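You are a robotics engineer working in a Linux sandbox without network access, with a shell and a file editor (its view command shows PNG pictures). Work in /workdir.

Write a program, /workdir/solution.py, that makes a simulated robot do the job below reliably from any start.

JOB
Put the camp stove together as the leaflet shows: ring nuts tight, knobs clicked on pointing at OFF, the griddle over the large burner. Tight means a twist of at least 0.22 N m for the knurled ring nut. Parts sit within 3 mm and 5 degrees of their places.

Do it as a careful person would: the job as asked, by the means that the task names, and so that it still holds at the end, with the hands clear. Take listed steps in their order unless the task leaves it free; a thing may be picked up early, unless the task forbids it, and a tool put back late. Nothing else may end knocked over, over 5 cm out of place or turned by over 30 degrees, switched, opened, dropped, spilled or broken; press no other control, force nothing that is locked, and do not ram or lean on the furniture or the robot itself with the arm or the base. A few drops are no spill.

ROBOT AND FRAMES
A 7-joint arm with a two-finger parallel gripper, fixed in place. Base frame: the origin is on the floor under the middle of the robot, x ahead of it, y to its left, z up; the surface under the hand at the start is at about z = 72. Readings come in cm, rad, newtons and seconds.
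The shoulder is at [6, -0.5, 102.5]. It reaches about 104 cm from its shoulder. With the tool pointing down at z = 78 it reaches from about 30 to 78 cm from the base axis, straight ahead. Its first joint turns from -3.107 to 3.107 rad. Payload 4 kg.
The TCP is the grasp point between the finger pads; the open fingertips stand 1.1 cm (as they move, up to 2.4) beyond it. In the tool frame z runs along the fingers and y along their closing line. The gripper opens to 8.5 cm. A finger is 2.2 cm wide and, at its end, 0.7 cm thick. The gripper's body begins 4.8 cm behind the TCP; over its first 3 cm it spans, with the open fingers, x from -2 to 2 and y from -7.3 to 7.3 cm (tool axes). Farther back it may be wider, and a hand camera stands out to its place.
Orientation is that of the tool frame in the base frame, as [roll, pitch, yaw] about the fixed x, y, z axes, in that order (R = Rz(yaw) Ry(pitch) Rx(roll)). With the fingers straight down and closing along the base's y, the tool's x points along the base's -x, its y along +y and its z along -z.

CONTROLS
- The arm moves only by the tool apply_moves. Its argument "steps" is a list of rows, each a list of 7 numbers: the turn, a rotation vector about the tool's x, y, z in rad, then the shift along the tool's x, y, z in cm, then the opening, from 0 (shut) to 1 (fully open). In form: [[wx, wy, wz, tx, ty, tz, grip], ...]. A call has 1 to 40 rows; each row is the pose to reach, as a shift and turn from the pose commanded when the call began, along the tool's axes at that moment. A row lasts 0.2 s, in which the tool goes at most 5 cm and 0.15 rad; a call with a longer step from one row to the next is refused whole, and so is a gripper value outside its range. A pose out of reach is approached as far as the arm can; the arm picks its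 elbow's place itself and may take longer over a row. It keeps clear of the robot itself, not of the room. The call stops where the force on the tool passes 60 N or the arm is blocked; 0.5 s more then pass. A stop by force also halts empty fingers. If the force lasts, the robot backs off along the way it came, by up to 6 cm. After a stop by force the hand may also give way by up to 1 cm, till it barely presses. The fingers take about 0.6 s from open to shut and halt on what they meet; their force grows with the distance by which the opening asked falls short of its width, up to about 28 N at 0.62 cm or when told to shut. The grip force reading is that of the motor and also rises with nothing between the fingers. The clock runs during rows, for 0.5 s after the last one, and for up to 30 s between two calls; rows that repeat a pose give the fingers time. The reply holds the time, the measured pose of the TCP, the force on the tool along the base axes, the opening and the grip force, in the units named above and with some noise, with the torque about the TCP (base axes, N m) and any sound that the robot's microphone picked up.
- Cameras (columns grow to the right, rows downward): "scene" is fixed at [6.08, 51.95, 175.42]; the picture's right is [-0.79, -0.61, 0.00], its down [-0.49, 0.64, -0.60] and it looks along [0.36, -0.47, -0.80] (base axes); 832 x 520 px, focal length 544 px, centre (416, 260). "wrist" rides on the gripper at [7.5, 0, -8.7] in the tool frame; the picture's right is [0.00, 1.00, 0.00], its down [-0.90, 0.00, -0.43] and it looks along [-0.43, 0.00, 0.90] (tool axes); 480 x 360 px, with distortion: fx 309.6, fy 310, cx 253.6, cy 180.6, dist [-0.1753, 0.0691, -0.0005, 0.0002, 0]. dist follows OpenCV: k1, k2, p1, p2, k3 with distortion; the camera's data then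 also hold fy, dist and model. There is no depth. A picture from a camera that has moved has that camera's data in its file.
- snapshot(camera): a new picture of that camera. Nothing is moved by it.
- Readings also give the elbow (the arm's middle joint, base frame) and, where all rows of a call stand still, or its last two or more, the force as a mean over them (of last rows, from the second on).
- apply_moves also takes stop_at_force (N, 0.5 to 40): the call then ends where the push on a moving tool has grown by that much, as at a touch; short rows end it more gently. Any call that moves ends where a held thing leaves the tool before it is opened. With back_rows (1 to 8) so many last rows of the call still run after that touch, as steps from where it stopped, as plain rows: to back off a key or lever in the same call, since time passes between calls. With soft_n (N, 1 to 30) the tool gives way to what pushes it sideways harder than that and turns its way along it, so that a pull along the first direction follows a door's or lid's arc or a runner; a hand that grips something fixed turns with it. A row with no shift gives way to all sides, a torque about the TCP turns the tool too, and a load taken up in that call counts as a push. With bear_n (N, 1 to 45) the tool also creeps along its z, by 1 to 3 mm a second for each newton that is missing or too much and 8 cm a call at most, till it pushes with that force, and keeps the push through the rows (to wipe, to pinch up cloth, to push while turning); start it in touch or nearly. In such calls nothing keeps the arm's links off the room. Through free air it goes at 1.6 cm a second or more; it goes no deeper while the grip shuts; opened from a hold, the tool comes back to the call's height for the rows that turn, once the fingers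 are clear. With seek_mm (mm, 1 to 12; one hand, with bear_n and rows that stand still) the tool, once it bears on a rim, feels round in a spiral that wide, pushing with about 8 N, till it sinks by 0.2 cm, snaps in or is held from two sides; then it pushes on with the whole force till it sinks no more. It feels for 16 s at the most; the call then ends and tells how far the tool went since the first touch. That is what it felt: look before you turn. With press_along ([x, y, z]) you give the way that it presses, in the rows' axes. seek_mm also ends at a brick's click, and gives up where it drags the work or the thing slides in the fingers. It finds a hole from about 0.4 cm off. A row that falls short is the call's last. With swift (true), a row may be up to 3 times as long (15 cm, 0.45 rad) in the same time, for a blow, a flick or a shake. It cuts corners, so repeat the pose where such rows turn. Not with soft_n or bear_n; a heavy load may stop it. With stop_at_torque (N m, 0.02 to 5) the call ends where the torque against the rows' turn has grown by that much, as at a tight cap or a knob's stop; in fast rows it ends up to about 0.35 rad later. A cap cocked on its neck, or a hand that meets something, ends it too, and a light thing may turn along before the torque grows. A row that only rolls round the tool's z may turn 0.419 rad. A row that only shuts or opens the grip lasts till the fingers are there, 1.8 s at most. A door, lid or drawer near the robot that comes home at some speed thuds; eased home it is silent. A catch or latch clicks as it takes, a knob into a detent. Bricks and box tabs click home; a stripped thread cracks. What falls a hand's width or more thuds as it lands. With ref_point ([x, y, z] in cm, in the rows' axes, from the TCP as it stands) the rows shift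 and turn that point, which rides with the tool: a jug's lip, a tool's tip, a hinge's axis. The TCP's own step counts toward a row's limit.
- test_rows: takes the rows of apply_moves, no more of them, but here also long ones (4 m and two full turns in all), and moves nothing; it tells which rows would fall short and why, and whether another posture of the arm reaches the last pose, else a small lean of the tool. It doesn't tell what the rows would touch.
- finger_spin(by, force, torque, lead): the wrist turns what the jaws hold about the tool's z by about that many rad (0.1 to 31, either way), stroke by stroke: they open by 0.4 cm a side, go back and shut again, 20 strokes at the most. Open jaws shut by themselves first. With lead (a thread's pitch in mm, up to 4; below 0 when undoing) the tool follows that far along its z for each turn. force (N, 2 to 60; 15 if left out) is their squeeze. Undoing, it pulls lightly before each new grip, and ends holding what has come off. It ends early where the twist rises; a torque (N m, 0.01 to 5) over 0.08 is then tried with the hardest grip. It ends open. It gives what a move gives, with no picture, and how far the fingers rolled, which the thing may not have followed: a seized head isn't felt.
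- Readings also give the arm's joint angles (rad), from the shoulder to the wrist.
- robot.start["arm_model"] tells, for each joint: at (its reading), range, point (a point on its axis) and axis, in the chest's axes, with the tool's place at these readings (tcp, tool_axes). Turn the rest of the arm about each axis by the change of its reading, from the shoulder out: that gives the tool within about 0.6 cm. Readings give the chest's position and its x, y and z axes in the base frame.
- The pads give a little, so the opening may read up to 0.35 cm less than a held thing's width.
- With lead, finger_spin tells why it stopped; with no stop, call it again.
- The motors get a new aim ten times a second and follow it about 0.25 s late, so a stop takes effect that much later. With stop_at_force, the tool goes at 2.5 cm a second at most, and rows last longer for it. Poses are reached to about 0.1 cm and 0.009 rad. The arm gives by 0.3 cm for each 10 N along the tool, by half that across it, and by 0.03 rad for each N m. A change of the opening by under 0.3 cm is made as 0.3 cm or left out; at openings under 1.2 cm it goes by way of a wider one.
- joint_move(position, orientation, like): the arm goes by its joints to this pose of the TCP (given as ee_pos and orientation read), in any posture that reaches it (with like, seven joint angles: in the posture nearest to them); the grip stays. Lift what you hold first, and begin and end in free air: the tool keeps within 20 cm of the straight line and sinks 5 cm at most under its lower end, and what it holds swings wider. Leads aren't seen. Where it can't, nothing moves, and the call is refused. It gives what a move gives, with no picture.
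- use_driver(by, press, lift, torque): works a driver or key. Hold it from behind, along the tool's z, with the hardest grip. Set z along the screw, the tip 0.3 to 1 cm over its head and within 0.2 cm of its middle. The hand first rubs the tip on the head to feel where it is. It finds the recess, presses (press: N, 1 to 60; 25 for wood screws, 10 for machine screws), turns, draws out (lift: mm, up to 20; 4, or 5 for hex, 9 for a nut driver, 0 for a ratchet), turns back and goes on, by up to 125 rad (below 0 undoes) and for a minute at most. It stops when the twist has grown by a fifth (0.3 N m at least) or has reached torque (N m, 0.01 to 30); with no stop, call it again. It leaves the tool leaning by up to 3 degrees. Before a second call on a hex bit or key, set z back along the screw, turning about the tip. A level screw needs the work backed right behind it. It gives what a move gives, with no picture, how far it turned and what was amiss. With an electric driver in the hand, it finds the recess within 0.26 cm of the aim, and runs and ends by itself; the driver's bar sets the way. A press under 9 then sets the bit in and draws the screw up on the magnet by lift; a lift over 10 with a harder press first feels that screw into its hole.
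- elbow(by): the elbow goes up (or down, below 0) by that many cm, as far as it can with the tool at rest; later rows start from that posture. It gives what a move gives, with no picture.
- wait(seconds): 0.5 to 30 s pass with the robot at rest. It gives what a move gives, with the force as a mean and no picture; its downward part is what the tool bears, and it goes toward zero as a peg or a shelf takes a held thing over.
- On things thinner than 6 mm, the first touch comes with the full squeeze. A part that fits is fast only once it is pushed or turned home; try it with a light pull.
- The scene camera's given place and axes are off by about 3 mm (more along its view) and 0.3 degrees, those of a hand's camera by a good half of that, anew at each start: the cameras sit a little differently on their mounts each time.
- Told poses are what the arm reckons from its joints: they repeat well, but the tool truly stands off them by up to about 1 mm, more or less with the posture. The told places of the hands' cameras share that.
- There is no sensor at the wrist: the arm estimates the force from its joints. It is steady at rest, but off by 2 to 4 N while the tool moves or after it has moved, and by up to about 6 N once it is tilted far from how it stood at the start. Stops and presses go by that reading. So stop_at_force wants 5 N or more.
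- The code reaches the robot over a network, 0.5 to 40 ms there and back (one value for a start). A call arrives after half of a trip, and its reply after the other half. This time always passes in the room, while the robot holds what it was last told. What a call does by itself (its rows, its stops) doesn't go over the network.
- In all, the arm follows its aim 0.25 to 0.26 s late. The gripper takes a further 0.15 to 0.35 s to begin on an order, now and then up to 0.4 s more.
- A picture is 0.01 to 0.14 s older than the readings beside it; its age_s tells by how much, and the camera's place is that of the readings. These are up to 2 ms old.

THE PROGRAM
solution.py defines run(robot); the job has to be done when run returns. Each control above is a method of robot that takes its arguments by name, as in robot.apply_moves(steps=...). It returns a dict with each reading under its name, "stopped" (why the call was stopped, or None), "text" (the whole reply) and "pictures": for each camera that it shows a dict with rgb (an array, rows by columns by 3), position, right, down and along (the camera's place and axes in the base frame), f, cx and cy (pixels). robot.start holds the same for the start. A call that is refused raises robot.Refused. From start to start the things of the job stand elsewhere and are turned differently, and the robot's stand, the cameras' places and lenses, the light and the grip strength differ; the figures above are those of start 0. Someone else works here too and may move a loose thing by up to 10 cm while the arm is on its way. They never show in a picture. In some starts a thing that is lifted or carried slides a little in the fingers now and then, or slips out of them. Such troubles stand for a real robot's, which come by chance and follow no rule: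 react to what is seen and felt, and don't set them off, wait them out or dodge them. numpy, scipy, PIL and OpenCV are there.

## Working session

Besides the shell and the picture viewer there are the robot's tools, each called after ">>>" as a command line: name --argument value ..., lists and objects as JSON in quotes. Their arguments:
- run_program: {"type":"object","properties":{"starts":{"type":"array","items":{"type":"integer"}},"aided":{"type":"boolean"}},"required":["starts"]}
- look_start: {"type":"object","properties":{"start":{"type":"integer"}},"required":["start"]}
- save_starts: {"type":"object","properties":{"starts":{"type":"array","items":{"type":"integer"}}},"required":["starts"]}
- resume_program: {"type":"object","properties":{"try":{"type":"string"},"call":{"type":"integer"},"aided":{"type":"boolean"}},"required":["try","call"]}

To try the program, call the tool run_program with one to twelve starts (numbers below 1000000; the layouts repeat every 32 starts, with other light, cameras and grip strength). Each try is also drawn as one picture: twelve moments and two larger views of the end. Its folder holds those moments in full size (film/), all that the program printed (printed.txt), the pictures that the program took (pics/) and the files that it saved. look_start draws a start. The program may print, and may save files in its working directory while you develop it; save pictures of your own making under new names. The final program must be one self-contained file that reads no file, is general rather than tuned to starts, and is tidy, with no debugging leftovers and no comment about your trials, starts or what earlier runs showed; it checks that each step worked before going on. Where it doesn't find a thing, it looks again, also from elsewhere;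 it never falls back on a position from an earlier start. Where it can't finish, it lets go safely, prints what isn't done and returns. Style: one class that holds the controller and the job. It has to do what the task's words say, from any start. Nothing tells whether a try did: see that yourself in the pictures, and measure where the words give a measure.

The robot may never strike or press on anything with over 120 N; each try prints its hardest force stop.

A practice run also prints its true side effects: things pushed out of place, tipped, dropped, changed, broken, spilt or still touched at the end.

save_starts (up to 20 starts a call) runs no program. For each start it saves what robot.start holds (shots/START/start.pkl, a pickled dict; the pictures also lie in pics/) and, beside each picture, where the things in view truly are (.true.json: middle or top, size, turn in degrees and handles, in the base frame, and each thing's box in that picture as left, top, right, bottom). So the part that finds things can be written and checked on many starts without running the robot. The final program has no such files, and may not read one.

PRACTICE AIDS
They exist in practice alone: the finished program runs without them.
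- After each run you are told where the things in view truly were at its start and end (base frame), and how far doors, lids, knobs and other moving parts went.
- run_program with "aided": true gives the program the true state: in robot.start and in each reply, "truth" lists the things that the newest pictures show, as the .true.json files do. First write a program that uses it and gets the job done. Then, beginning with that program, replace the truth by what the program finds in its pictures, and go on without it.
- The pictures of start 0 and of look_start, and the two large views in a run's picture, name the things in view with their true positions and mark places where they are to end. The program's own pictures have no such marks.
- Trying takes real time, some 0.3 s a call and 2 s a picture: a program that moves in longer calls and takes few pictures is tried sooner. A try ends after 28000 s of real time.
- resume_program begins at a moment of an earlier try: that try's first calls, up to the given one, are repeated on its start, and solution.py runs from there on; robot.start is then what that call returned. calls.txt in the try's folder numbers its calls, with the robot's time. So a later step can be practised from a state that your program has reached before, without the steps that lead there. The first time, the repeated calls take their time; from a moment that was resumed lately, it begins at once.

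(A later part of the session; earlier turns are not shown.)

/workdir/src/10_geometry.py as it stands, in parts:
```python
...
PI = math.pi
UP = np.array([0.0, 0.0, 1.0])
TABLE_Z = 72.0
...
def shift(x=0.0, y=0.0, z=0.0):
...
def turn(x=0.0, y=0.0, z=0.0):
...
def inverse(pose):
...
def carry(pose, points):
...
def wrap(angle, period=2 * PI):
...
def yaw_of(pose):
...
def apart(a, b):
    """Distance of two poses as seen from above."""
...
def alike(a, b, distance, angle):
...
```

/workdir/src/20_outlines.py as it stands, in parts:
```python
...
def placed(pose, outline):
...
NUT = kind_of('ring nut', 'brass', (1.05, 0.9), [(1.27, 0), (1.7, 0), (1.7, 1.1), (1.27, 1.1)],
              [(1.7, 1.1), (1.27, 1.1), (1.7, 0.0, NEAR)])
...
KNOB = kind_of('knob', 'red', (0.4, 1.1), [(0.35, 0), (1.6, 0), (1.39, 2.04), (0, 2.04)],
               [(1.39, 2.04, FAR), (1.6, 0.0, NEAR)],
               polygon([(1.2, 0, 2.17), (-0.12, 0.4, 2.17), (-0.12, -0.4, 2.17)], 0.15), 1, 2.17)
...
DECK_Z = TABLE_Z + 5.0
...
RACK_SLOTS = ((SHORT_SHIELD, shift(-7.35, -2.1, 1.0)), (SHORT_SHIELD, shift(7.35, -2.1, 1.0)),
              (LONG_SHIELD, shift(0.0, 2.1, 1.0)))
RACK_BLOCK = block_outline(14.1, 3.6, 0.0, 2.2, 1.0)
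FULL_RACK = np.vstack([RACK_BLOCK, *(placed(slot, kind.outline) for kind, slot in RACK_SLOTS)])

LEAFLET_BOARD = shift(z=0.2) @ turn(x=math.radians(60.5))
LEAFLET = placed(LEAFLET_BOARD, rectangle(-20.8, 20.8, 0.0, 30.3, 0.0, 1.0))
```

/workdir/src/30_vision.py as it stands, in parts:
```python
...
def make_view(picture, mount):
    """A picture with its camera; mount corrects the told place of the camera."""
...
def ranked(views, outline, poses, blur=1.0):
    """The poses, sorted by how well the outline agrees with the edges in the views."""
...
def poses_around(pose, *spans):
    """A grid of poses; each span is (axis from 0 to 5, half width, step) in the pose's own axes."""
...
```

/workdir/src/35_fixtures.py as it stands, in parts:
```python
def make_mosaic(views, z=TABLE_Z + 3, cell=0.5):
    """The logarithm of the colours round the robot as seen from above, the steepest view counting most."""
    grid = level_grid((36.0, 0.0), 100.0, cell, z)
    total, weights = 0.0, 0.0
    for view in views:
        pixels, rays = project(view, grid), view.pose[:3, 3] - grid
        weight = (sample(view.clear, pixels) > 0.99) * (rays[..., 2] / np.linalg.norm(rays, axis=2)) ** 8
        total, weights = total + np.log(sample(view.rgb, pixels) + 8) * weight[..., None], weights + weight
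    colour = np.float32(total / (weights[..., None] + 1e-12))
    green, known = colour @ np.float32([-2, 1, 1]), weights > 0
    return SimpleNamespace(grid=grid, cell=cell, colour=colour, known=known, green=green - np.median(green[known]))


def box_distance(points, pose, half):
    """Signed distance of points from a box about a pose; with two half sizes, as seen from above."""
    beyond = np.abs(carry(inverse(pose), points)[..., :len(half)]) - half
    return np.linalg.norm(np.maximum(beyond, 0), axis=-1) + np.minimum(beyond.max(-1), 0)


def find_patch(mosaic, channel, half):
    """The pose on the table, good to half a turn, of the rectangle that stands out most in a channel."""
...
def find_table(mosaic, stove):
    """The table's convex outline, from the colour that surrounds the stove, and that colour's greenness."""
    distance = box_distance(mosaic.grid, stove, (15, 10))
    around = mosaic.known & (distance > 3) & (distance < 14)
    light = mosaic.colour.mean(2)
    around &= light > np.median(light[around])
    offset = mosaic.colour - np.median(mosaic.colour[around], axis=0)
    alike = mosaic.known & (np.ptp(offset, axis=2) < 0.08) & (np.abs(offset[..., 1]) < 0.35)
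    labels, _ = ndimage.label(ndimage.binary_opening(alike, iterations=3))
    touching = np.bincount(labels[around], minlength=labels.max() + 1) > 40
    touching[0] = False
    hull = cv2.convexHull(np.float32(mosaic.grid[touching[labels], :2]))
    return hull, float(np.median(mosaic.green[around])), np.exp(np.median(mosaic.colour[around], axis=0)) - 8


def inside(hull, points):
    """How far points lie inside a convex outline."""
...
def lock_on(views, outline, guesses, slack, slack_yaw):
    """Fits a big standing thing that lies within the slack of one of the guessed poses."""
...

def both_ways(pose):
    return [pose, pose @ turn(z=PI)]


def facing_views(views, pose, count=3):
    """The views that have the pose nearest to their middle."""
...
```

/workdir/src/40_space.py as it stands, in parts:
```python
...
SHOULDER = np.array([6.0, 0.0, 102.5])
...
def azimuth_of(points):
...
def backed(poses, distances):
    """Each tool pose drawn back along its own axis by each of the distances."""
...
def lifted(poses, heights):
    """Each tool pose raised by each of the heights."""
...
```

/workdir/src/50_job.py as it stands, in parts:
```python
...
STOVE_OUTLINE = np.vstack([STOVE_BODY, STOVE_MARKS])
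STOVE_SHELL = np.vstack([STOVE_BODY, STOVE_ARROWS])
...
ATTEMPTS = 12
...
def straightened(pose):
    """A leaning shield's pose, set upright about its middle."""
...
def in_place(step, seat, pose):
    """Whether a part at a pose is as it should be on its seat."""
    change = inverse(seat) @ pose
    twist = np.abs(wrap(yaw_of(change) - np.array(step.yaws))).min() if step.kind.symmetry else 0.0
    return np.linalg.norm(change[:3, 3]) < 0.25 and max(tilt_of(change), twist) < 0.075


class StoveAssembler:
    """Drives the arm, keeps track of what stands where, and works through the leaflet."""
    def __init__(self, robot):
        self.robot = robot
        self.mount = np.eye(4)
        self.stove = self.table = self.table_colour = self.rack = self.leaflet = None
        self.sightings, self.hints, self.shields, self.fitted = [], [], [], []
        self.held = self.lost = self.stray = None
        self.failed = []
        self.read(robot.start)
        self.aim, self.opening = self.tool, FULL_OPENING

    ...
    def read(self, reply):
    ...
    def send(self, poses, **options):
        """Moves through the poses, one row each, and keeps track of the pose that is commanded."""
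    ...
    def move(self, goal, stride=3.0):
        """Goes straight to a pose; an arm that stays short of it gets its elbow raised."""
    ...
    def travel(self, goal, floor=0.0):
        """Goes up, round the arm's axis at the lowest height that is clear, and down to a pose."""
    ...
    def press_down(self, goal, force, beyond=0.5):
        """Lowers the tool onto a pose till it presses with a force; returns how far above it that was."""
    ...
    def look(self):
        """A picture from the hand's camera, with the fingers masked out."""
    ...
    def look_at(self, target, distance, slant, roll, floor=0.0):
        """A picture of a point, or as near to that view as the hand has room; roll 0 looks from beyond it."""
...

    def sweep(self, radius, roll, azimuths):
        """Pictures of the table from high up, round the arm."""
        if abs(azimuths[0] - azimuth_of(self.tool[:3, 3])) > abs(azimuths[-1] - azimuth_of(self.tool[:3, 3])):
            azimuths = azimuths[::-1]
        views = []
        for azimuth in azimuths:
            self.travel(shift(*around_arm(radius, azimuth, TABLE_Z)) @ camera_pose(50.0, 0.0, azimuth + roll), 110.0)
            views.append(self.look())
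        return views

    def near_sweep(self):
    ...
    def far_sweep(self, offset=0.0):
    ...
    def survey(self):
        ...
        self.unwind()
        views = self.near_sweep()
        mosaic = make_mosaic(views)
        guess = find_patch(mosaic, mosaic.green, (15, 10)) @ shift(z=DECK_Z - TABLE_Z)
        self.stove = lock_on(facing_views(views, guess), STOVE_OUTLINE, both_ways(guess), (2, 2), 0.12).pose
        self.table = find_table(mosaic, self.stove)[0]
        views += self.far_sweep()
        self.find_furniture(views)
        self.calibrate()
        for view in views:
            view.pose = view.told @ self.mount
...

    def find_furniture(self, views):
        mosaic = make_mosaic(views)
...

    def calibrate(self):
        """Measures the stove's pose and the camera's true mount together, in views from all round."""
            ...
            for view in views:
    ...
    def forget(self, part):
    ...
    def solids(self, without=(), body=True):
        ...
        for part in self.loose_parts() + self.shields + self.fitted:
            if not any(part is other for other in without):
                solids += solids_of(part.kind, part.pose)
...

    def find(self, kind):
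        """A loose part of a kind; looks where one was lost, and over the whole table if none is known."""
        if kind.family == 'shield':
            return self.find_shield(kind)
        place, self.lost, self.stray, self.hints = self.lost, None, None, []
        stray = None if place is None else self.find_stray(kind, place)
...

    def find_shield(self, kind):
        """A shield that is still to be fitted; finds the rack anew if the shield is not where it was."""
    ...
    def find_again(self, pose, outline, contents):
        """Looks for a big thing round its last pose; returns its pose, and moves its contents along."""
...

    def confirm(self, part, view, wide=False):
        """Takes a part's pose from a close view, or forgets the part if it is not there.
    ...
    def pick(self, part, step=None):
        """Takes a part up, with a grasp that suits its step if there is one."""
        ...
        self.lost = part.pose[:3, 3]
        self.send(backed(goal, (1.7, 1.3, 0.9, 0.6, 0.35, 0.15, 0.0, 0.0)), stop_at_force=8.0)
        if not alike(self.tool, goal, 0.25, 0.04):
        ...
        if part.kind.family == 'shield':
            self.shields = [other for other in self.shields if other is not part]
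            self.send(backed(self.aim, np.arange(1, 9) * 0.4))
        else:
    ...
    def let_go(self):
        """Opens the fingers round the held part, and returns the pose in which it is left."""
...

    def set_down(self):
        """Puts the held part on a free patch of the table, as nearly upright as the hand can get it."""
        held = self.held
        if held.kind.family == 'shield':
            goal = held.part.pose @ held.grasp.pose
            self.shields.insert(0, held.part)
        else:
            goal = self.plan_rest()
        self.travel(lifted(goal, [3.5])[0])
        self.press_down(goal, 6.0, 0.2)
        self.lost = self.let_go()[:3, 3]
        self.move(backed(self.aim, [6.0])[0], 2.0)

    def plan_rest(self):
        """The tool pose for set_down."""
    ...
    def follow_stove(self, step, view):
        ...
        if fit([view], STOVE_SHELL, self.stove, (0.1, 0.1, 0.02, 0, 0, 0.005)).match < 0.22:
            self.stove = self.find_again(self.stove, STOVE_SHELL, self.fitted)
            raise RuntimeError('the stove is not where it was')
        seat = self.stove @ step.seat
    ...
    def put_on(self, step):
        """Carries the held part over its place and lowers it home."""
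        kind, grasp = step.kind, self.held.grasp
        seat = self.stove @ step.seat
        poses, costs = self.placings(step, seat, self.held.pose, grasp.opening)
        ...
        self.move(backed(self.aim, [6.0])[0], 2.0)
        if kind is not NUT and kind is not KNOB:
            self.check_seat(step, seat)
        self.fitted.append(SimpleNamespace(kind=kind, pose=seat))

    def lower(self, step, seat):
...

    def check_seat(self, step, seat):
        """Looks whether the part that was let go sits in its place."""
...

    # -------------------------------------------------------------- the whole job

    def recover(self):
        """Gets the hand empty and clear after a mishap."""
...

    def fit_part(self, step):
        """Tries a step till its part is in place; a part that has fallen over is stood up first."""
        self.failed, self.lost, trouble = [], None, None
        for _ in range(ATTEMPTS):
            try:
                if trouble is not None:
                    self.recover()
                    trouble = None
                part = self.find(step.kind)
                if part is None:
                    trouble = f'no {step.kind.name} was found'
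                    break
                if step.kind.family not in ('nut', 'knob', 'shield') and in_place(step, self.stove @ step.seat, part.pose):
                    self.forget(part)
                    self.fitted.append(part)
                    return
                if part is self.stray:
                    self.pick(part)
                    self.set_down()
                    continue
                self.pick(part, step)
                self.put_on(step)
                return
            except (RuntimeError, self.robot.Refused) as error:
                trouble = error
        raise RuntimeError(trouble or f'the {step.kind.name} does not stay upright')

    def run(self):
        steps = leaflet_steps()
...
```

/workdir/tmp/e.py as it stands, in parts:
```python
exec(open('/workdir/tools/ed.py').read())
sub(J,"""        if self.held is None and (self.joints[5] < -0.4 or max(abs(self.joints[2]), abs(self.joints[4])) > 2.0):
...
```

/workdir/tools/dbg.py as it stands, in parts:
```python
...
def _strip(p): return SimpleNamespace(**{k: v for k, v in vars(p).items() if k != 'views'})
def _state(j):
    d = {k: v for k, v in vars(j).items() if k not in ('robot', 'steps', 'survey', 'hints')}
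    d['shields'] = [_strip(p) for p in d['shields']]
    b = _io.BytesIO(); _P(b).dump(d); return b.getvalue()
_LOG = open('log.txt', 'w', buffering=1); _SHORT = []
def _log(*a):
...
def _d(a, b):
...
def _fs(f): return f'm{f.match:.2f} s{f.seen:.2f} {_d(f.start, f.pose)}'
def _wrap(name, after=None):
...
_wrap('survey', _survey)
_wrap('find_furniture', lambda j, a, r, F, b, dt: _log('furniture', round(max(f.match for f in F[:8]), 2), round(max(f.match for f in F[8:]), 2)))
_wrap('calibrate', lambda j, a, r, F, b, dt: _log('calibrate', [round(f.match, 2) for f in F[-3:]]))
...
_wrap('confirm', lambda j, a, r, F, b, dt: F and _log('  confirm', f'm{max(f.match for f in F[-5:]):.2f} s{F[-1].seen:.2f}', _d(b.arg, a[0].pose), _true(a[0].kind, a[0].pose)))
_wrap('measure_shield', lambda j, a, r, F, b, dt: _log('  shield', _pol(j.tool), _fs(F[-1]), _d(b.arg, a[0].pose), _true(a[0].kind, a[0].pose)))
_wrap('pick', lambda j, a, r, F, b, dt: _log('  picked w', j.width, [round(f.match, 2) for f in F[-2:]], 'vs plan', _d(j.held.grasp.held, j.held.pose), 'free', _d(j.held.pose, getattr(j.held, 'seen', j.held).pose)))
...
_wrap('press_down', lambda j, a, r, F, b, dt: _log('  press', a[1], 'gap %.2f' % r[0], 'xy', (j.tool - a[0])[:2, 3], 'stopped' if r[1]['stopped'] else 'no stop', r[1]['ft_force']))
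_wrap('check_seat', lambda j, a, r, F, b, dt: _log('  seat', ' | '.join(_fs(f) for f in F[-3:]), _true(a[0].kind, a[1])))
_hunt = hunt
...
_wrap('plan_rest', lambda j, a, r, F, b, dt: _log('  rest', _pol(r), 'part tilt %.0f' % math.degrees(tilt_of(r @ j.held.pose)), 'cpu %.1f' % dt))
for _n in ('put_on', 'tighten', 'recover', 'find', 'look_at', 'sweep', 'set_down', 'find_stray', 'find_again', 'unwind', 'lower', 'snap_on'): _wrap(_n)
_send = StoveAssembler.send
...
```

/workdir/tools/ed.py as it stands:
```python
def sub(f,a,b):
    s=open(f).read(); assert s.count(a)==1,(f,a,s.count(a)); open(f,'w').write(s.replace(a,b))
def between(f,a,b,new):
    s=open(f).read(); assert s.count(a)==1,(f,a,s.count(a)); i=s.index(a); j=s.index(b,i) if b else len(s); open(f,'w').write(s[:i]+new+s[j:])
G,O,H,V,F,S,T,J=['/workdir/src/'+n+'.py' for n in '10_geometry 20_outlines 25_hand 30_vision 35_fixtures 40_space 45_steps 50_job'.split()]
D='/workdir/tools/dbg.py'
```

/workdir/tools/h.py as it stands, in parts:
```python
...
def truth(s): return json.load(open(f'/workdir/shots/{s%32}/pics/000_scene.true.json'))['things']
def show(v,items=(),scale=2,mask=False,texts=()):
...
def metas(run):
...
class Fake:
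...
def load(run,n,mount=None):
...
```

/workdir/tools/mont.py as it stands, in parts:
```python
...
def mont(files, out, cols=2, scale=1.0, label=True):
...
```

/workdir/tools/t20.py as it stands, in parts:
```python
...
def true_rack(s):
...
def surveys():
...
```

View /workdir/tmp/a.png

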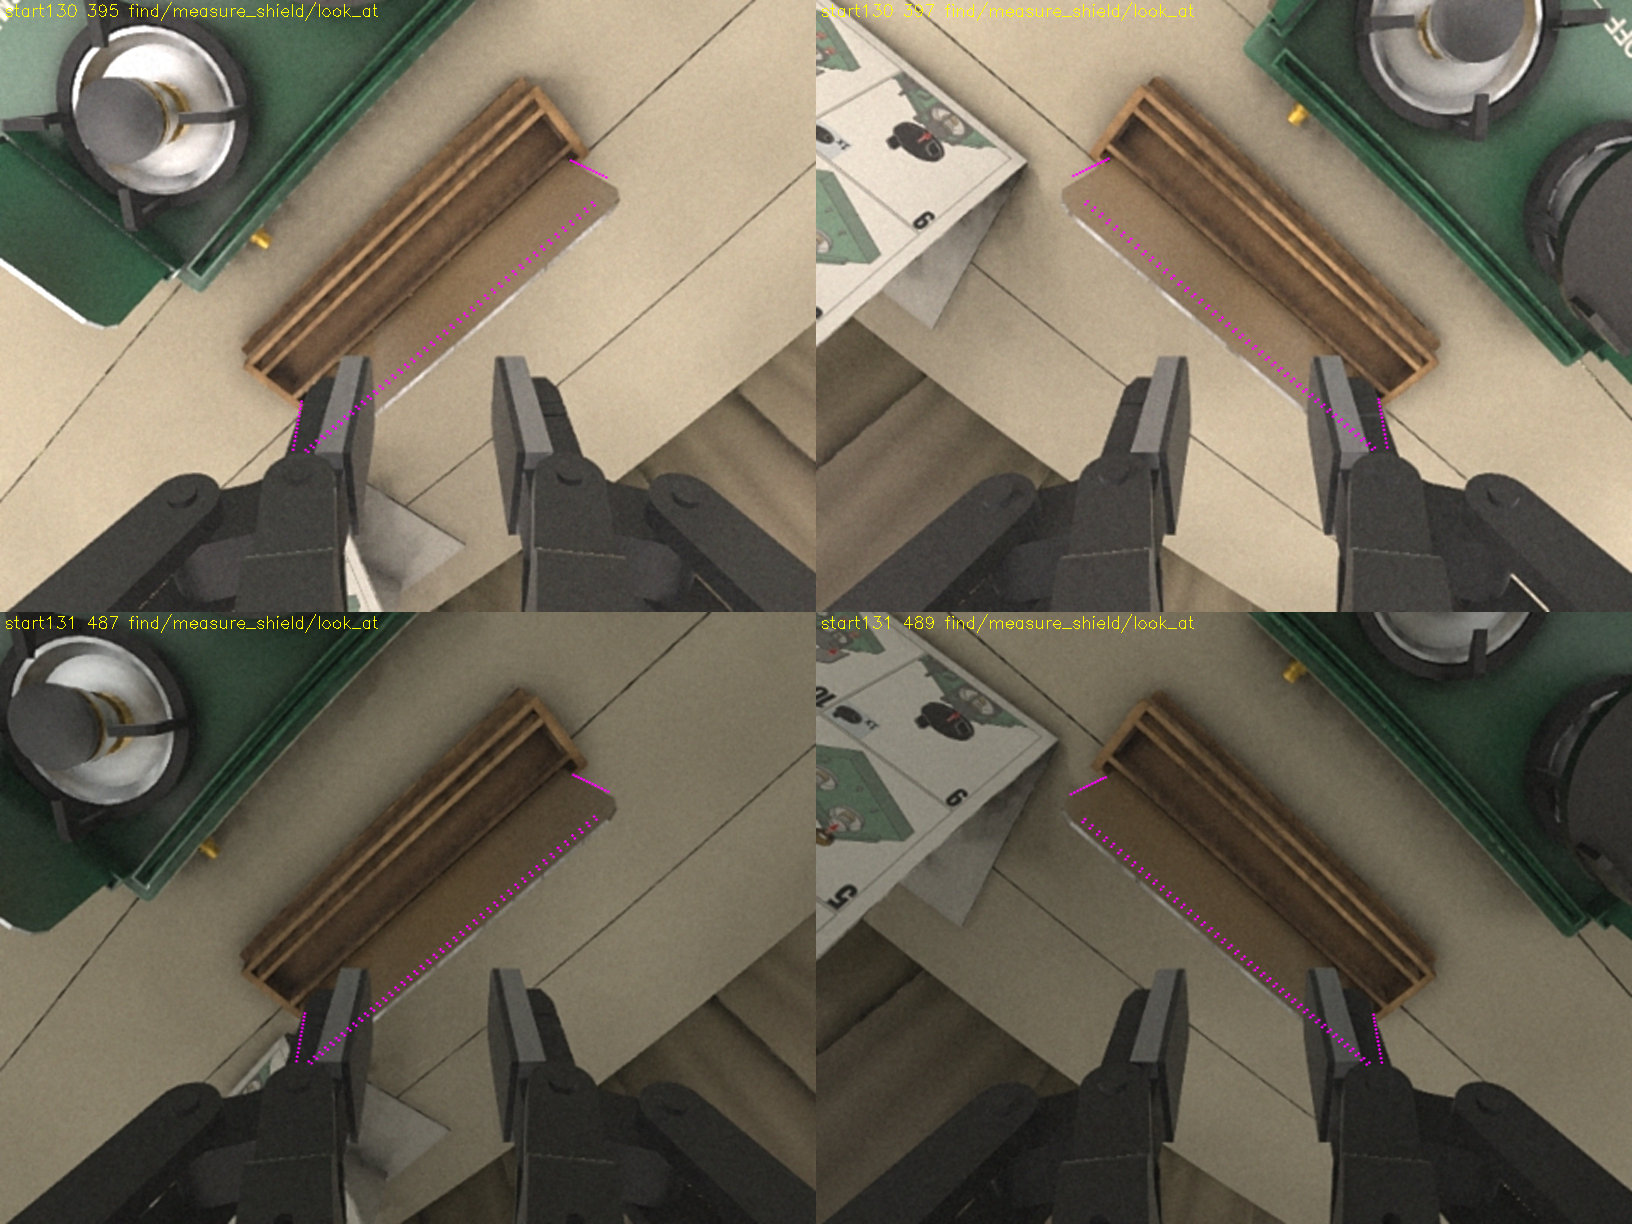

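```bash
cd /workdir; awk '/STEP 15/{f=1} f' runs/022_start132/log.txt | cut -c1-260 | head -40; cat tools/s.py
```

```text
[ 344  890.1] STEP 15 short wind shield
[ 348  901.0]   shield r67 az56 roll-2.36 lean[13. -2.] m0.66 s0.80 [ 0.04  0.03 -0.01] [-0.3  0.   0.2] [-0.26  0.06 -0.01] [0.  0.  0.2] 
[ 348  901.0]   plan r71 az56 roll-1.75 lean[ 1. -0.] room 1.30 cpu 0.0
[ 350  903.1]   confirm m0.64 s0.87 [-0.03 -0.03  0.  ] [0. 0. 0.] 
[ 350  903.1]   plan r71 az56 roll-1.75 lean[1. 0.] room 1.33 cpu 0.0
[ 352  905.1]   confirm m0.65 s0.87 [-0.01 -0.02  0.  ] [0.  0.  0.1] 
[ 356  911.3]   picked w 0.25 [0.64, 0.65] vs plan [0. 0. 0.] [0. 0. 0.] free [0. 0. 0.] [0. 0. 0.]
[ 358  916.6]   hold    w 0.25 
[ 358  916.6]   follow r59 az63 roll-0.31 lean[-0.  0.] m0.58 s0.68 [ 0.12 -0.06 -0.  ] [0.  0.  0.1]
[ 360  918.0]   hold    w 0.25 
[ 362  922.5]   press 12.0 gap 0.46 xy [-0.04  0.05] stopped [2.2, 0.4, 1.2]
[ 365  924.3]   hold    w 0.25 
[ 367  928.7]   press 12.0 gap 0.46 xy [-0.02  0.02] stopped [0.5, 0.7, 1.6]
[ 370  930.5]   hold    w 0.25 
[ 372  934.8]   press 12.0 gap 0.48 xy [-0.04 -0.01] stopped [1.8, 0.8, 2.4]
[ 375  936.6]   hold    w 0.25 
[ 377  941.0]   press 12.0 gap 0.43 xy [0.01 0.03] stopped [1.9, 0.2, 1.5]
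[ 380  942.8]   hold    w 0.25 
[ 382  947.0]   press 12.0 gap 0.42 xy [-0.05 -0.11] stopped [1.9, 1.1, 2.2]
[ 385  948.8]   hold    w 0.25 
[ 387  953.0]   press 12.0 gap 0.44 xy [-0.02  0.08] stopped [1.0, 1.7, 1.9]
[ 388  953.9] MISHAP in put_on/lower : the short wind shield does not go home | []
[ 388  953.9]    last None F [2.0, 0.9, -0.6] T [-0.22, 0.34, -0.28] w 0.25 miss [0.01 0.02 0.07] [-0. -0. -0.] q [1.007, 0.82, -0.176, 1.152, 0.134, 1.183, -0.394]
[ 391  961.7]   press 6.0 gap 1.35 xy [ 0.04 -0.11] stopped [1.1, 0.0, 1.7]
[ 397  980.3]   shield r67 az56 roll-2.36 lean[13. -3.] m0.30 s0.85 [ 0.01 -0.05  0.  ] [-0.3 -0.  -0.2] [0. 0. 0.] [ 0.  0. -0.] 
[ 407 1005.8]   shield r67 az56 roll-2.35 lean[13. -3.] m0.32 s0.83 [ 0.03 -0.04  0.  ] [ 0.  -0.  -0.2] [ 0. -0.  0.] [ 0.  0. -0.] 
[ 415 1022.6] END fitted 15 cpu 86
# s.py RUNPREFIX : summary of mishaps and of the key numbers
import sys,glob,re
for d in sorted(glob.glob(f'/workdir/runs/{sys.argv[1]}*')):
    L=open(d+'/log.txt').read().split('\n'); print('==',d.split('/')[-1],L[-2][:60]); step=''; k=0
    for l in L:
        if 'STEP' in l: step=l.split('STEP')[1].strip()
        if any(w in l for w in ('MISHAP','SLIP','thud','crack','CRASH','REFUSED','stray')) and 'was stopped: stopped in row' not in l or ('STOP a' in l and 'left the tool' not in l):
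            k+=1
            if k<int(sys.argv[2] if sys.argv[2:] else 8): print('  ',step,l[:190])
```

```bash
cd /workdir; cp -r src tmp/src_026; python3 - <<'E'
exec(open('tools/ed.py').read())
sub(J,'''    """Whether a part at a pose is as it should be on its seat."""
    change = inverse(seat) @ pose
''','''    """Whether a part at a pose is as it should be on its seat; a shield may lean in its channel."""
    if step.kind.family == 'shield':
        return np.all(np.abs((inverse(pose) @ seat)[:2, 3]) < (0.24, 0.8))
    change = inverse(seat) @ pose
''')
sub(J,'''        self.sightings, self.hints, self.shields, self.fitted = [], [], [], []
''','''        self.sightings, self.hints, self.fitted, self.failed = [], [], [], []
        self.shields = [SimpleNamespace(kind=kind, slot=slot, pose=None) for kind, slot in RACK_SLOTS]
''')
sub(J,'''        self.failed = []
        self.read(robot.start)''','''        self.read(robot.start)''')
between(J,'''    def find_furniture(self, views):''','''    def calibrate(self):''','''    def find_rack(self, views):
        """Finds the rack, which is browner than the table, and with it the shields that it holds."""
        mosaic = make_mosaic(views)
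        free = (box_distance(mosaic.grid, self.stove, (15, 10)) > 1.5) & (inside(self.table, mosaic.grid) > 1)
        guess = find_patch(mosaic, np.clip(-greener(mosaic, self.table_colour), -0.05, 0.4) * free, (14, 4))
        outline = np.vstack([RACK_BLOCK, *(placed(part.slot, part.kind.outline) for part in self.shields)])
        guesses = [pose for pose in both_ways(guess) if self.rack is None or pose[:3, 0] @ self.rack[:3, 0] > 0]
        self.rack = lock_on(facing_views(views, guess), outline, guesses, (1.4, 1.5), 0.14).pose
        for part in self.shields:
            part.pose = self.rack @ part.slot

    def find_leaflet(self, views):
        """Finds the leaflet, which stands facing the arm."""
        mosaic = make_mosaic(views)
        free = (box_distance(mosaic.grid, self.stove, (15, 10)) > 1.5) & (inside(self.table, mosaic.grid) > -12)
        free &= np.linalg.norm((mosaic.grid - SHOULDER)[..., :2], axis=2) > 30
        guess = find_patch(mosaic, np.clip(greener(mosaic, self.table_colour), 0, 0.15) * free, (21, 7))
        guess = max(both_ways(guess), key=lambda pose: pose[:2, 1] @ (pose[:2, 3] - SHOULDER[:2])) @ shift(y=-6)
        scene = make_view(self.robot.snapshot(camera='scene')['pictures']['scene'], np.eye(4))
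        self.leaflet = lock_on([*facing_views(views, guess, 4), scene], LEAFLET, [guess], (6, 7), 0.25).pose

''')
between(J,'''        views = self.near_sweep()
        mosaic = make_mosaic(views)''','''        self.calibrate()''','''        views = self.near_sweep()
        self.find_stove(views)
        self.table, _ = find_table(make_mosaic(views), self.stove)
        views += self.far_sweep()
        self.table, self.table_colour = find_table(make_mosaic(views), self.stove)
        self.find_rack(views)
        self.find_leaflet(views)
''')
sub(J,'''    def find_rack(self, views):''','''    def find_stove(self, views):
        """Finds the green stove, and with it the parts that are on it."""
        mosaic, before = make_mosaic(views), self.stove
        guess = find_patch(mosaic, mosaic.green, (15, 10)) @ shift(z=DECK_Z - TABLE_Z)
        outline = STOVE_SHELL if self.fitted else STOVE_OUTLINE
        self.stove = lock_on(facing_views(views, guess), outline, both_ways(guess, before), (2, 2), 0.12).pose
        for part in self.fitted:
            part.pose = self.stove @ inverse(before) @ part.pose

    def find_rack(self, views):''')
sub(J,'''        guesses = [pose for pose in both_ways(guess) if self.rack is None or pose[:3, 0] @ self.rack[:3, 0] > 0]
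        self.rack = lock_on(facing_views(views, guess), outline, guesses, (1.4, 1.5), 0.14).pose
''','''        self.rack = lock_on(facing_views(views, guess), outline, both_ways(guess, self.rack), (1.4, 1.5), 0.14).pose
''')
sub(F,'''def both_ways(pose):
    return [pose, pose @ turn(z=PI)]
''','''def both_ways(pose, before=None):
    """A pose and its half turn; if the thing's pose before is known, only the one that points that way."""
    return [way for way in (pose, pose @ turn(z=PI)) if before is None or way[:3, 0] @ before[:3, 0] > 0]
''')
sub(F,'''    green, known = colour @ np.float32([-2, 1, 1]), weights > 0''','''    green, known = colour @ GREENNESS, weights > 0''')
sub(F,'''def make_mosaic(''','''GREENNESS = np.float32([-2, 1, 1])


def make_mosaic(''')
sub(F,'''def box_distance(''','''def greener(mosaic, colour):
    """How much greener than a colour each place of a mosaic is."""
    return (mosaic.colour - np.log(colour + 8)) @ GREENNESS


def box_distance(''')
sub(F,"and that colour's greenness.","and that colour.")
sub(F,"return hull, float(np.median(mosaic.green[around])), np.exp","return hull, np.exp")
sub(O,'''FULL_RACK = np.vstack([RACK_BLOCK, *(placed(slot, kind.outline) for kind, slot in RACK_SLOTS)])
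''','')
sub(J,'''    def sweep(self, radius''','''    def views_round(self, pose):
        return [self.look_at(pose[:3, 3], 45.0, 0.35, roll) for roll in (-1.9, PI, 1.9)]

    def sweep(self, radius''')
sub(J,'''            if not any(part is other for other in without):''','''            if not any(part is other for other in (*without, self.held and self.held.part)):''')
sub(J,'''    def find(self, kind):
        """A loose part of a kind; looks where one was lost, and over the whole table if none is known."""
        if kind.family == 'shield':
            return self.find_shield(kind)
''','''    def find(self, kind):
        """A loose part of a kind; looks where one was lost, and over the whole table if none is known."""
''')
between(J,'''    def find_shield(self, kind):''','''    def confirm(self''','''    def find_shield(self, step):
        """The next shield: in its channel if it was left there, else in the rack, found anew after a mishap."""
        shield, seat = self.shields[0], self.stove @ step.seat @ turn(z=step.yaws[0])
        if self.lost is not None and apart(shift(*self.lost), seat) < 3 and self.measure_shield(shield, seat):
            return shield
        if self.lost is None and not self.failed and self.measure_shield(shield, shield.pose):
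            return shield
        self.find_rack(self.views_round(self.rack))
        return shield if self.measure_shield(shield, shield.pose) else None

    def measure_shield(self, shield, guess):
        """Measures a shield that stands near a pose, in two views in which its ends show; tells if it is there."""
        shield.pose, middle, outline = guess, carry(guess, 6 * UP), shield.kind.outline
        facing = min((wrap(yaw_of(guess) + side - azimuth_of(middle)) for side in (-PI / 2, PI / 2)), key=abs)
        facing += PI if abs(facing) < 1.0 else 0.0
        shield.views = [self.look_at(middle, 20 + shield.kind.radius, 0.45, facing + side) for side in (-0.5, 0.5)]
        pose = ranked(shield.views, outline, poses_around(guess, (0, 2.0, 0.1), (1, 1.0, 0.1)))[0]
        found = fit(shield.views, outline, pose, (1, 0.3, 0.05, 0.02, 0, 0.01))
        if found.match > 0.35:
            shield.pose = straightened(found.pose)
        return found.match > 0.35

''')
sub(J,'''            self.shields = [other for other in self.shields if other is not part]
            self.send(backed''','''            self.send(backed''')
between(J,'''    def set_down(self):''','''    def plan_rest(self):''','''    def set_down(self):
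        """Puts a shield back, and another part on a free patch of the table, as upright as the hand can get it."""
        held = self.held
        shield = held.kind.family == 'shield'
        goal = held.part.pose @ inverse(held.pose) if shield else self.plan_rest()
        self.travel(lifted(goal, [3.5])[0])
        for aside in (0.25, -0.25, 0.5, -0.5, None):
            if self.press_down(shift(*self.aim[:2, 3], goal[2, 3]) @ shift(*-goal[:3, 3]) @ goal, 6.0, 0.2)[0] < 0.9 or not shield or aside is None:
                break
        self.lost = self.let_go()[:3, 3]
        self.move(backed(self.aim, [6.0])[0], 2.0)

''')
between(J,'''        self.travel(lifted(goal, [3.5])[0])
        for aside in''','''        self.lost = self.let_go()[:3, 3]
        self.move(backed(self.aim, [6.0])[0], 2.0)

    def plan_rest''','''        self.travel(lifted(goal, [3.5])[0])
        for aside in (0.0, 0.25, -0.25, 0.5, -0.5) if shield else (0.0,):
            self.move(lifted(goal @ shift(y=aside), [3.5])[0])
            if self.press_down(goal @ shift(y=aside), 6.0, 0.2)[0] < 0.9:
                break
''')
sub(J,'''            self.stove = self.find_again(self.stove, STOVE_SHELL, self.fitted)
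''','''            self.find_stove(self.views_round(self.stove))
''')
sub(J,'''        kind, grasp = step.kind, self.held.grasp
''','''        kind, grasp, part = step.kind, self.held.grasp, self.held.part
''')
sub(J,'''        if kind is not NUT and kind is not KNOB:
            self.check_seat(step, seat)
        self.fitted.append(SimpleNamespace(kind=kind, pose=seat))
''','''        if kind is not NUT and kind is not KNOB and not self.sits_at(step, seat, part):
            raise RuntimeError(f'the {kind.name} is not in its place')
        part.pose = seat
''')
between(J,'''    def check_seat(self, step, seat):''','''    # -------------------------------------------------------------- the whole job''','''    def sits_at(self, step, seat, part):
        """Looks whether the part that was let go sits in its place."""
        if step.kind.family == 'shield':
            return self.measure_shield(part, seat) and in_place(step, seat, part.pose)
        views = []
        for roll in (None, -1.3, 1.3):
            views.append(self.look() if roll is None else self.look_at(seat[:3, 3], 20.0, 0.4, roll))
            found = fit(views, step.kind.outline, seat, (0.15, 0.15, 0.1, 0.02, 0.02, 0.1), 5.0)
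            if found.match > 0.35 and alike(found.pose, seat, 0.27, 0.08):
                return True
        return False

''')
between(J,'''    def fit_part(self, step):''','''    def run(self):''','''    def fit_part(self, step):
        """Tries a step till its part is in place; a part that has fallen over is stood up first."""
        self.failed, self.lost, trouble, family = [], None, None, step.kind.family
        for _ in range(ATTEMPTS):
            try:
                if trouble is not None:
                    self.recover()
                    trouble = None
                part = self.find_shield(step) if family == 'shield' else self.find(step.kind)
                if part is None:
                    trouble = f'no {step.kind.name} was found'
                    break
                if family in ('nut', 'knob') or not in_place(step, self.stove @ step.seat, part.pose):
                    if part is self.stray:
                        self.pick(part)
                        self.set_down()
                        continue
                    self.pick(part, step)
                    self.put_on(step)
                self.forget(part)
                self.shields = [other for other in self.shields if other is not part]
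                self.fitted.append(part)
                return
            except (RuntimeError, self.robot.Refused) as error:
                trouble = error
        raise RuntimeError(trouble or f'the {step.kind.name} does not stay upright')

''')
sub(D,"""_wrap('find_furniture', lambda j, a, r, F, b, dt: _log('furniture', round(max(f.match for f in F[:8]), 2), round(max(f.match for f in F[8:]), 2)))""",
"""for _n in ('find_stove', 'find_rack', 'find_leaflet'): _wrap(_n, lambda j, a, r, F, b, dt, n=_n: _log(n, [round(f.match * f.seen ** .5, 2) for f in F]))""")
sub(D,"_fs(F[-1]), _d(b.arg, a[0].pose), _true","_fs(F[-1]), _d(a[1], a[0].pose), _true")
sub(D,"_wrap('check_seat', lambda j, a, r, F, b, dt: _log('  seat',","_wrap('sits_at', lambda j, a, r, F, b, dt: _log('  seat', r,")
sub(D,"'find_again', ","'find_shield', ")
sub(D,"    d['shields'] = [_strip(p) for p in d['shields']]\n","    d['shields'], d['fitted'] = ([_strip(p) for p in d[k]] for k in ('shields', 'fitted'))\n    if j.held is not None: d['held'] = SimpleNamespace(**{**vars(j.held), 'part': _strip(j.held.part)})\n")
E
python3 tools/build.py dbg
cat > tools/t21.py <<'E'
__name__='x'; exec(open('/workdir/tools/t20.py').read())
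_fit=fit; FS=[]
def fit(*a,**k):
    f=_fit(*a,**k); FS.append(f); return f
for run,s,ns in surveys():
    M=metas(run); V=[load(run,n) for n in ns]
    old=load(run,min(n for n in M if M[n]['state'] and n>45)).job
    j=StoveAssembler(Fake()); j.find_stove(V[:8]); e=inverse(old.stove)@j.stove
    j.table,j.table_colour=find_table(make_mosaic(V),j.stove); FS.clear(); j.find_rack(V); T=true_rack(s); r=inverse(T)@j.rack
    sc=[(f.match*f.seen**.5,f.pose[:3,0]@T[:3,0]>0) for f in FS]
    n=[n for n in M if 'dist' not in json.load(open(M[n]['file'][:-3]+'json'))][0] if 0 else min(n for n in M if n>ns[-1]); pic=load(run,n).pic
    j.robot.snapshot=lambda camera:dict(pictures=dict(scene=pic)); j.find_leaflet(V); l=inverse(old.leaflet)@j.leaflet
    print(run,'stove',e[:2,3],'rack',r[:2,3],round(math.degrees(yaw_of(r)),1),'right %.2f wrong %.2f'%tuple(max(a for a,b in sc if b==w) for w in (1,0)),'leaflet',l[:2,3],round(math.degrees(yaw_of(l))))
E
python3 tools/t21.py
```

```text
018_start32 stove [-0.27  0.07] rack [-0.29 -0.11] -0.2 right 0.48 wrong 0.36 leaflet [0. 0.] 0
018_start36 stove [-0.12 -0.18] rack [-0.25  0.08] -0.7 right 0.49 wrong 0.42 leaflet [-0.  0.] 0
018_start40 stove [ 0.13 -0.13] rack [0.17 0.18] 0.4 right 0.51 wrong 0.47 leaflet [-0.  0.] 0
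018_start41 stove [ 0.14 -0.04] rack [0.15 0.21] 0.0 right 0.53 wrong 0.50 leaflet [0. 0.] 0
018_start51 stove [0.16 0.09] rack [0.13 0.07] 0.0 right 0.48 wrong 0.41 leaflet [0. 0.] 0
018_start57 stove [ 0.08 -0.19] rack [-0.82  0.24] 0.2 right 0.54 wrong 0.50 leaflet [0. 0.] 0
020_start100 stove [ 0.02 -0.15] rack [-0.14  0.08] -0.0 right 0.49 wrong 0.43 leaflet [0. 0.] 0
020_start104 stove [-0.03  0.02] rack [-0.02  0.12] -0.0 right 0.59 wrong 0.52 leaflet [ 0. -0.] 0
020_start115 stove [ 0.16 -0.04] rack [0.03 0.12] -0.2 right 0.47 wrong 0.43 leaflet [0. 0.] 0
020_start123 stove [ 0.05 -0.07] rack [0.18 0.13] 0.6 right 0.47 wrong 0.42 leaflet [0. 0.] 0
022_start129 stove [ 0.21 -0.09] rack [0.05 0.1 ] 0.7 right 0.50 wrong 0.40 leaflet [0. 0.] 0
022_start130 stove [0.05 0.  ] rack [-0.06  0.14] -0.1 right 0.49 wrong 0.40 leaflet [-0.  0.] 0
022_start131 stove [ 0.13 -0.01] rack [0.05 0.08] -0.1 right 0.55 wrong 0.47 leaflet [-0.  0.] 0
022_start132 stove [0.12 0.1 ] rack [ 0.42 -0.  ] -0.2 right 0.45 wrong 0.38 leaflet [0. 0.] 0
022_start133 stove [-0.09  0.08] rack [-0.39  0.59] 0.3 right 0.49 wrong 0.44 leaflet [0. 0.] 0
022_start134 stove [ 0.11 -0.17] rack [ 0.13 -0.  ] -0.4 right 0.47 wrong 0.41 leaflet [-0. -0.] 0
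022_start135 stove [-0.28 -0.08] rack [-0.21  0.19] -0.1 right 0.54 wrong 0.51 leaflet [  9.72 -17.11] 0
022_start136 stove [-0.06  0.07] rack [0.01 0.08] 0.0 right 0.45 wrong 0.40 leaflet [-0.  0.] 0
023_start137 stove [0.09 0.  ] rack [-0.06 -0.03] 0.7 right 0.53 wrong 0.50 leaflet [ 0. -0.] 0
023_start138 stove [-0.04  0.03] rack [-0.03 -0.13] -0.1 right 0.51 wrong 0.45 leaflet [0. 0.] 0
023_start139 stove [0.08 0.02] rack [0.12 0.17] -0.3 right 0.49 wrong 0.45 leaflet [ 0. -0.] 0
023_start140 stove [ 0.01 -0.11] rack [-0.17 -0.06] 0.0 right 0.47 wrong 0.46 leaflet [0. 0.] 0
023_start141 stove [ 0.05 -0.2 ] rack [-0.08  0.07] -0.1 right 0.51 wrong 0.44 leaflet [0. 0.] 0
023_start142 stove [ 0.31 -0.19] rack [ 0.29 -0.17] -0.7 right 0.44 wrong 0.38 leaflet [0. 0.] 0
023_start143 stove [-0.09  0.03] rack [-0.1  0.1] 0.3 right 0.47 wrong 0.41 leaflet [0. 0.] 0
023_start144 stove [-0.43  0.21] rack [-0.12  0.02] 0.1 right 0.43 wrong 0.40 leaflet [0. 0.] 0
023_start145 stove [-0.01 -0.13] rack [-0.   -0.06] 0.4 right 0.46 wrong 0.43 leaflet [-0. -0.] 0
023_start146 stove [-0. -0.] rack [ 0.26 -0.1 ] 0.6 right 0.47 wrong 0.41 leaflet [-0.  0.] 0
024_start12 stove [-0.1   0.12] rack [-0.23  0.2 ] -0.1 right 0.53 wrong 0.49 leaflet [-0.  0.] 0
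024_start13 stove [-0.09  0.07] rack [-0.05 -0.03] 0.1 right 0.48 wrong 0.38 leaflet [-0.  0.] 0
024_start15 stove [ 0.15 -0.01] rack [-0.14  0.19] -0.3 right 0.34 wrong 0.32 leaflet [0. 0.] 0
024_start2 stove [-0.2  -0.13] rack [-0.36 -0.08] 0.0 right 0.47 wrong 0.38 leaflet [0. 0.] 0
024_start4 stove [-0.21 -0.01] rack [-0.26  0.18] 0.1 right 0.46 wrong 0.41 leaflet [-0.  0.] 0
025_start12 stove [-0.07  0.12] rack [-0.2   0.21] -0.1 right 0.54 wrong 0.50 leaflet [0. 0.] 0
025_start13 stove [ 0. -0.] rack [0.02 0.03] 0.2 right 0.50 wrong 0.39 leaflet [0. 0.] 0
025_start15 stove [ 0.16 -0.03] rack [-0.09  0.03] -0.1 right 0.36 wrong 0.32 leaflet [ 4.18 -0.26] -5
025_start2 stove [-0.19 -0.15] rack [-0.36 -0.08] 0.1 right 0.48 wrong 0.38 leaflet [ 0. -0.] 0
026_start1 stove [-0.08 -0.06] rack [0.12 0.04] -0.8 right 0.42 wrong 0.35 leaflet [ 0. -0.] 0
026_start10 stove [0.05 0.19] rack [-0.11  0.21] 0.0 right 0.54 wrong 0.52 leaflet [0. 0.] 0
026_start11 stove [-0.04  0.05] rack [-0.06  0.26] 0.2 right 0.47 wrong 0.46 leaflet [ 0. -0.] 0
026_start14 stove [0.15 0.16] rack [0.22 0.18] -0.1 right 0.59 wrong 0.51 leaflet [ 0. -0.] 0
026_start16 stove [-0.02 -0.08] rack [-0.12  0.05] -0.0 right 0.42 wrong 0.36 leaflet [-0. -0.] 0
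026_start3 stove [0.02 0.14] rack [0.13 0.08] -0.1 right 0.51 wrong 0.44 leaflet [-0.  0.] 0
026_start5 stove [0.12 0.11] rack [0.32 0.31] 0.1 right 0.51 wrong 0.44 leaflet [0. 0.] 0
026_start6 stove [0.13 0.11] rack [0.18 0.12] -0.2 right 0.51 wrong 0.41 leaflet [ 0. -0.] 0
026_start7 stove [-0.18  0.14] rack [-0.22  0.29] -0.3 right 0.57 wrong 0.51 leaflet [ 0.01 -0.  ] 0
026_start9 stove [ 0.25 -0.1 ] rack [ 0.28 -0.06] 0.3 right 0.48 wrong 0.44 leaflet [-0.  0.] 0
```

```bash
cd /workdir; cat > tools/t22.py <<'E'
__name__='x'; exec(open('/workdir/tools/t20.py').read())
ims=[]
_lock=lock_on
def lock_on(views,outline,guesses,*a):
    global LAST; f=_lock(views,outline,guesses,*a); LAST=views,guesses[0],f; return f
for run,s,ns in surveys():
    if sys.argv[1:] and run not in sys.argv[1:]: continue
    M=metas(run); V=[load(run,n) for n in ns]
    old=load(run,min(n for n in M if M[n]['state'] and n>45)).job
    j=StoveAssembler(Fake()); j.stove=old.stove
    j.table,j.table_colour=find_table(make_mosaic(V),j.stove)
    sv=load(run,min(n for n in M if n>ns[-1]))
    j.robot.snapshot=lambda camera:dict(pictures=dict(scene=sv.pic)); j.find_leaflet(V)
    views,guess,f=LAST; t=[t for t in truth(s) if 'leaflet' in t['name']]
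    g=inverse(f.pose)@guess
    print(run,'guess',g[:2,3],round(math.degrees(yaw_of(g))),'m %.2f s %.2f'%(f.match,f.seen),'true',[(carry(inverse(f.pose),np.array(x['centre'])),round(wrap(x['yaw']-math.degrees(yaw_of(f.pose)),90),1)) for x in t])
    if sys.argv[1:]:
        views[-1].raw=sv.raw
        ims+=[cv2.resize(show(v,[placed(f.pose,LEAFLET),placed(old.leaflet,LEAFLET[::3])],1),(480,360)) for v in views[:2]+views[-1:]]
        m=make_mosaic(V); ims.append(cv2.cvtColor(np.uint8(np.clip(greener(m,j.table_colour)*800+60,0,255)*m.known),cv2.COLOR_GRAY2BGR)[20:380])
if ims: mont(ims,'/workdir/tmp/a.png',4,1)
E
python3 tools/t22.py; python3 tools/t22.py 022_start135 025_start15 >/dev/null
```

```text
018_start32 guess [0.12 0.81] 2 m 0.69 s 0.49 true []
018_start36 guess [-3.53  0.56] -7 m 0.56 s 0.41 true []
018_start40 guess [-0.57  0.39] -4 m 0.62 s 0.46 true []
018_start41 guess [0.91 0.19] 0 m 0.53 s 0.48 true []
018_start51 guess [0.66 0.18] 3 m 0.82 s 0.46 true []
018_start57 guess [-0.2   0.82] -4 m 0.82 s 0.47 true []
020_start100 guess [-2.05  0.28] -6 m 0.52 s 0.42 true []
020_start104 guess [-0.1   0.45] -4 m 0.78 s 0.46 true []
020_start115 guess [ 0.5  -0.13] 3 m 0.56 s 0.47 true []
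020_start123 guess [0.41 0.69] 0 m 0.57 s 0.57 true []
022_start129 guess [0.32 0.58] -1 m 0.66 s 0.51 true []
022_start130 guess [-0.21  0.1 ] -1 m 0.60 s 0.48 true []
022_start131 guess [0.46 1.93] 3 m 0.63 s 0.60 true []
022_start132 guess [-1.84  0.57] -6 m 0.61 s 0.42 true []
022_start133 guess [-0.75  0.64] -2 m 0.60 s 0.46 true []
022_start134 guess [0.19 0.49] 0 m 0.69 s 0.48 true []
022_start135 guess [0.62 0.73] 4 m 0.64 s 0.50 true []
022_start136 guess [-0.12  0.42] -4 m 0.64 s 0.48 true []
023_start137 guess [0.38 0.39] -1 m 0.69 s 0.48 true []
023_start138 guess [-1.03  0.49] 0 m 0.63 s 0.48 true []
023_start139 guess [0.12 0.45] 1 m 0.60 s 0.47 true []
023_start140 guess [0.22 0.39] -1 m 0.67 s 0.51 true []
023_start141 guess [-0.02  0.35] -1 m 0.68 s 0.53 true []
023_start142 guess [0.48 1.19] -1 m 0.51 s 0.63 true []
023_start143 guess [0.13 0.17] 0 m 0.63 s 0.50 true []
023_start144 guess [-0.    0.13] -2 m 0.55 s 0.48 true []
023_start145 guess [-0.77  0.52] 3 m 0.65 s 0.49 true []
023_start146 guess [-0.95  0.45] 2 m 0.62 s 0.44 true []
024_start12 guess [-0.25  0.33] -1 m 0.70 s 0.51 true []
024_start13 guess [-0.34  0.33] -1 m 0.68 s 0.53 true []
024_start15 guess [0.13 0.65] 1 m 0.63 s 0.50 true []
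024_start2 guess [-1.27  0.69] -1 m 0.67 s 0.48 true []
024_start4 guess [-3.33  0.21] -6 m 0.78 s 0.41 true []
025_start12 guess [-0.25  0.34] -1 m 0.68 s 0.51 true []
025_start13 guess [-0.48  0.35] -1 m 0.73 s 0.52 true []
025_start15 guess [-2.18  8.22] -17 m 0.28 s 0.47 true []
025_start2 guess [-1.27  0.7 ] -1 m 0.68 s 0.48 true []
026_start1 guess [0.21 1.16] 0 m 0.64 s 0.51 true []
026_start10 guess [-0.56  0.52] 0 m 0.71 s 0.48 true []
026_start11 guess [0.51 0.6 ] 1 m 0.64 s 0.47 true []
026_start14 guess [-0.05  0.94] -1 m 0.63 s 0.63 true []
026_start16 guess [-0.39  0.31] -3 m 0.60 s 0.47 true []
026_start3 guess [0.63 1.44] 3 m 0.53 s 0.59 true []
026_start5 guess [0.27 0.44] -2 m 0.68 s 0.47 true []
026_start6 guess [0.2  0.54] 0 m 0.73 s 0.49 true []
026_start7 guess [0.98 0.99] 4 m 0.65 s 0.50 true []
026_start9 guess [-0.07  1.24] -1 m 0.65 s 0.48 true []
```

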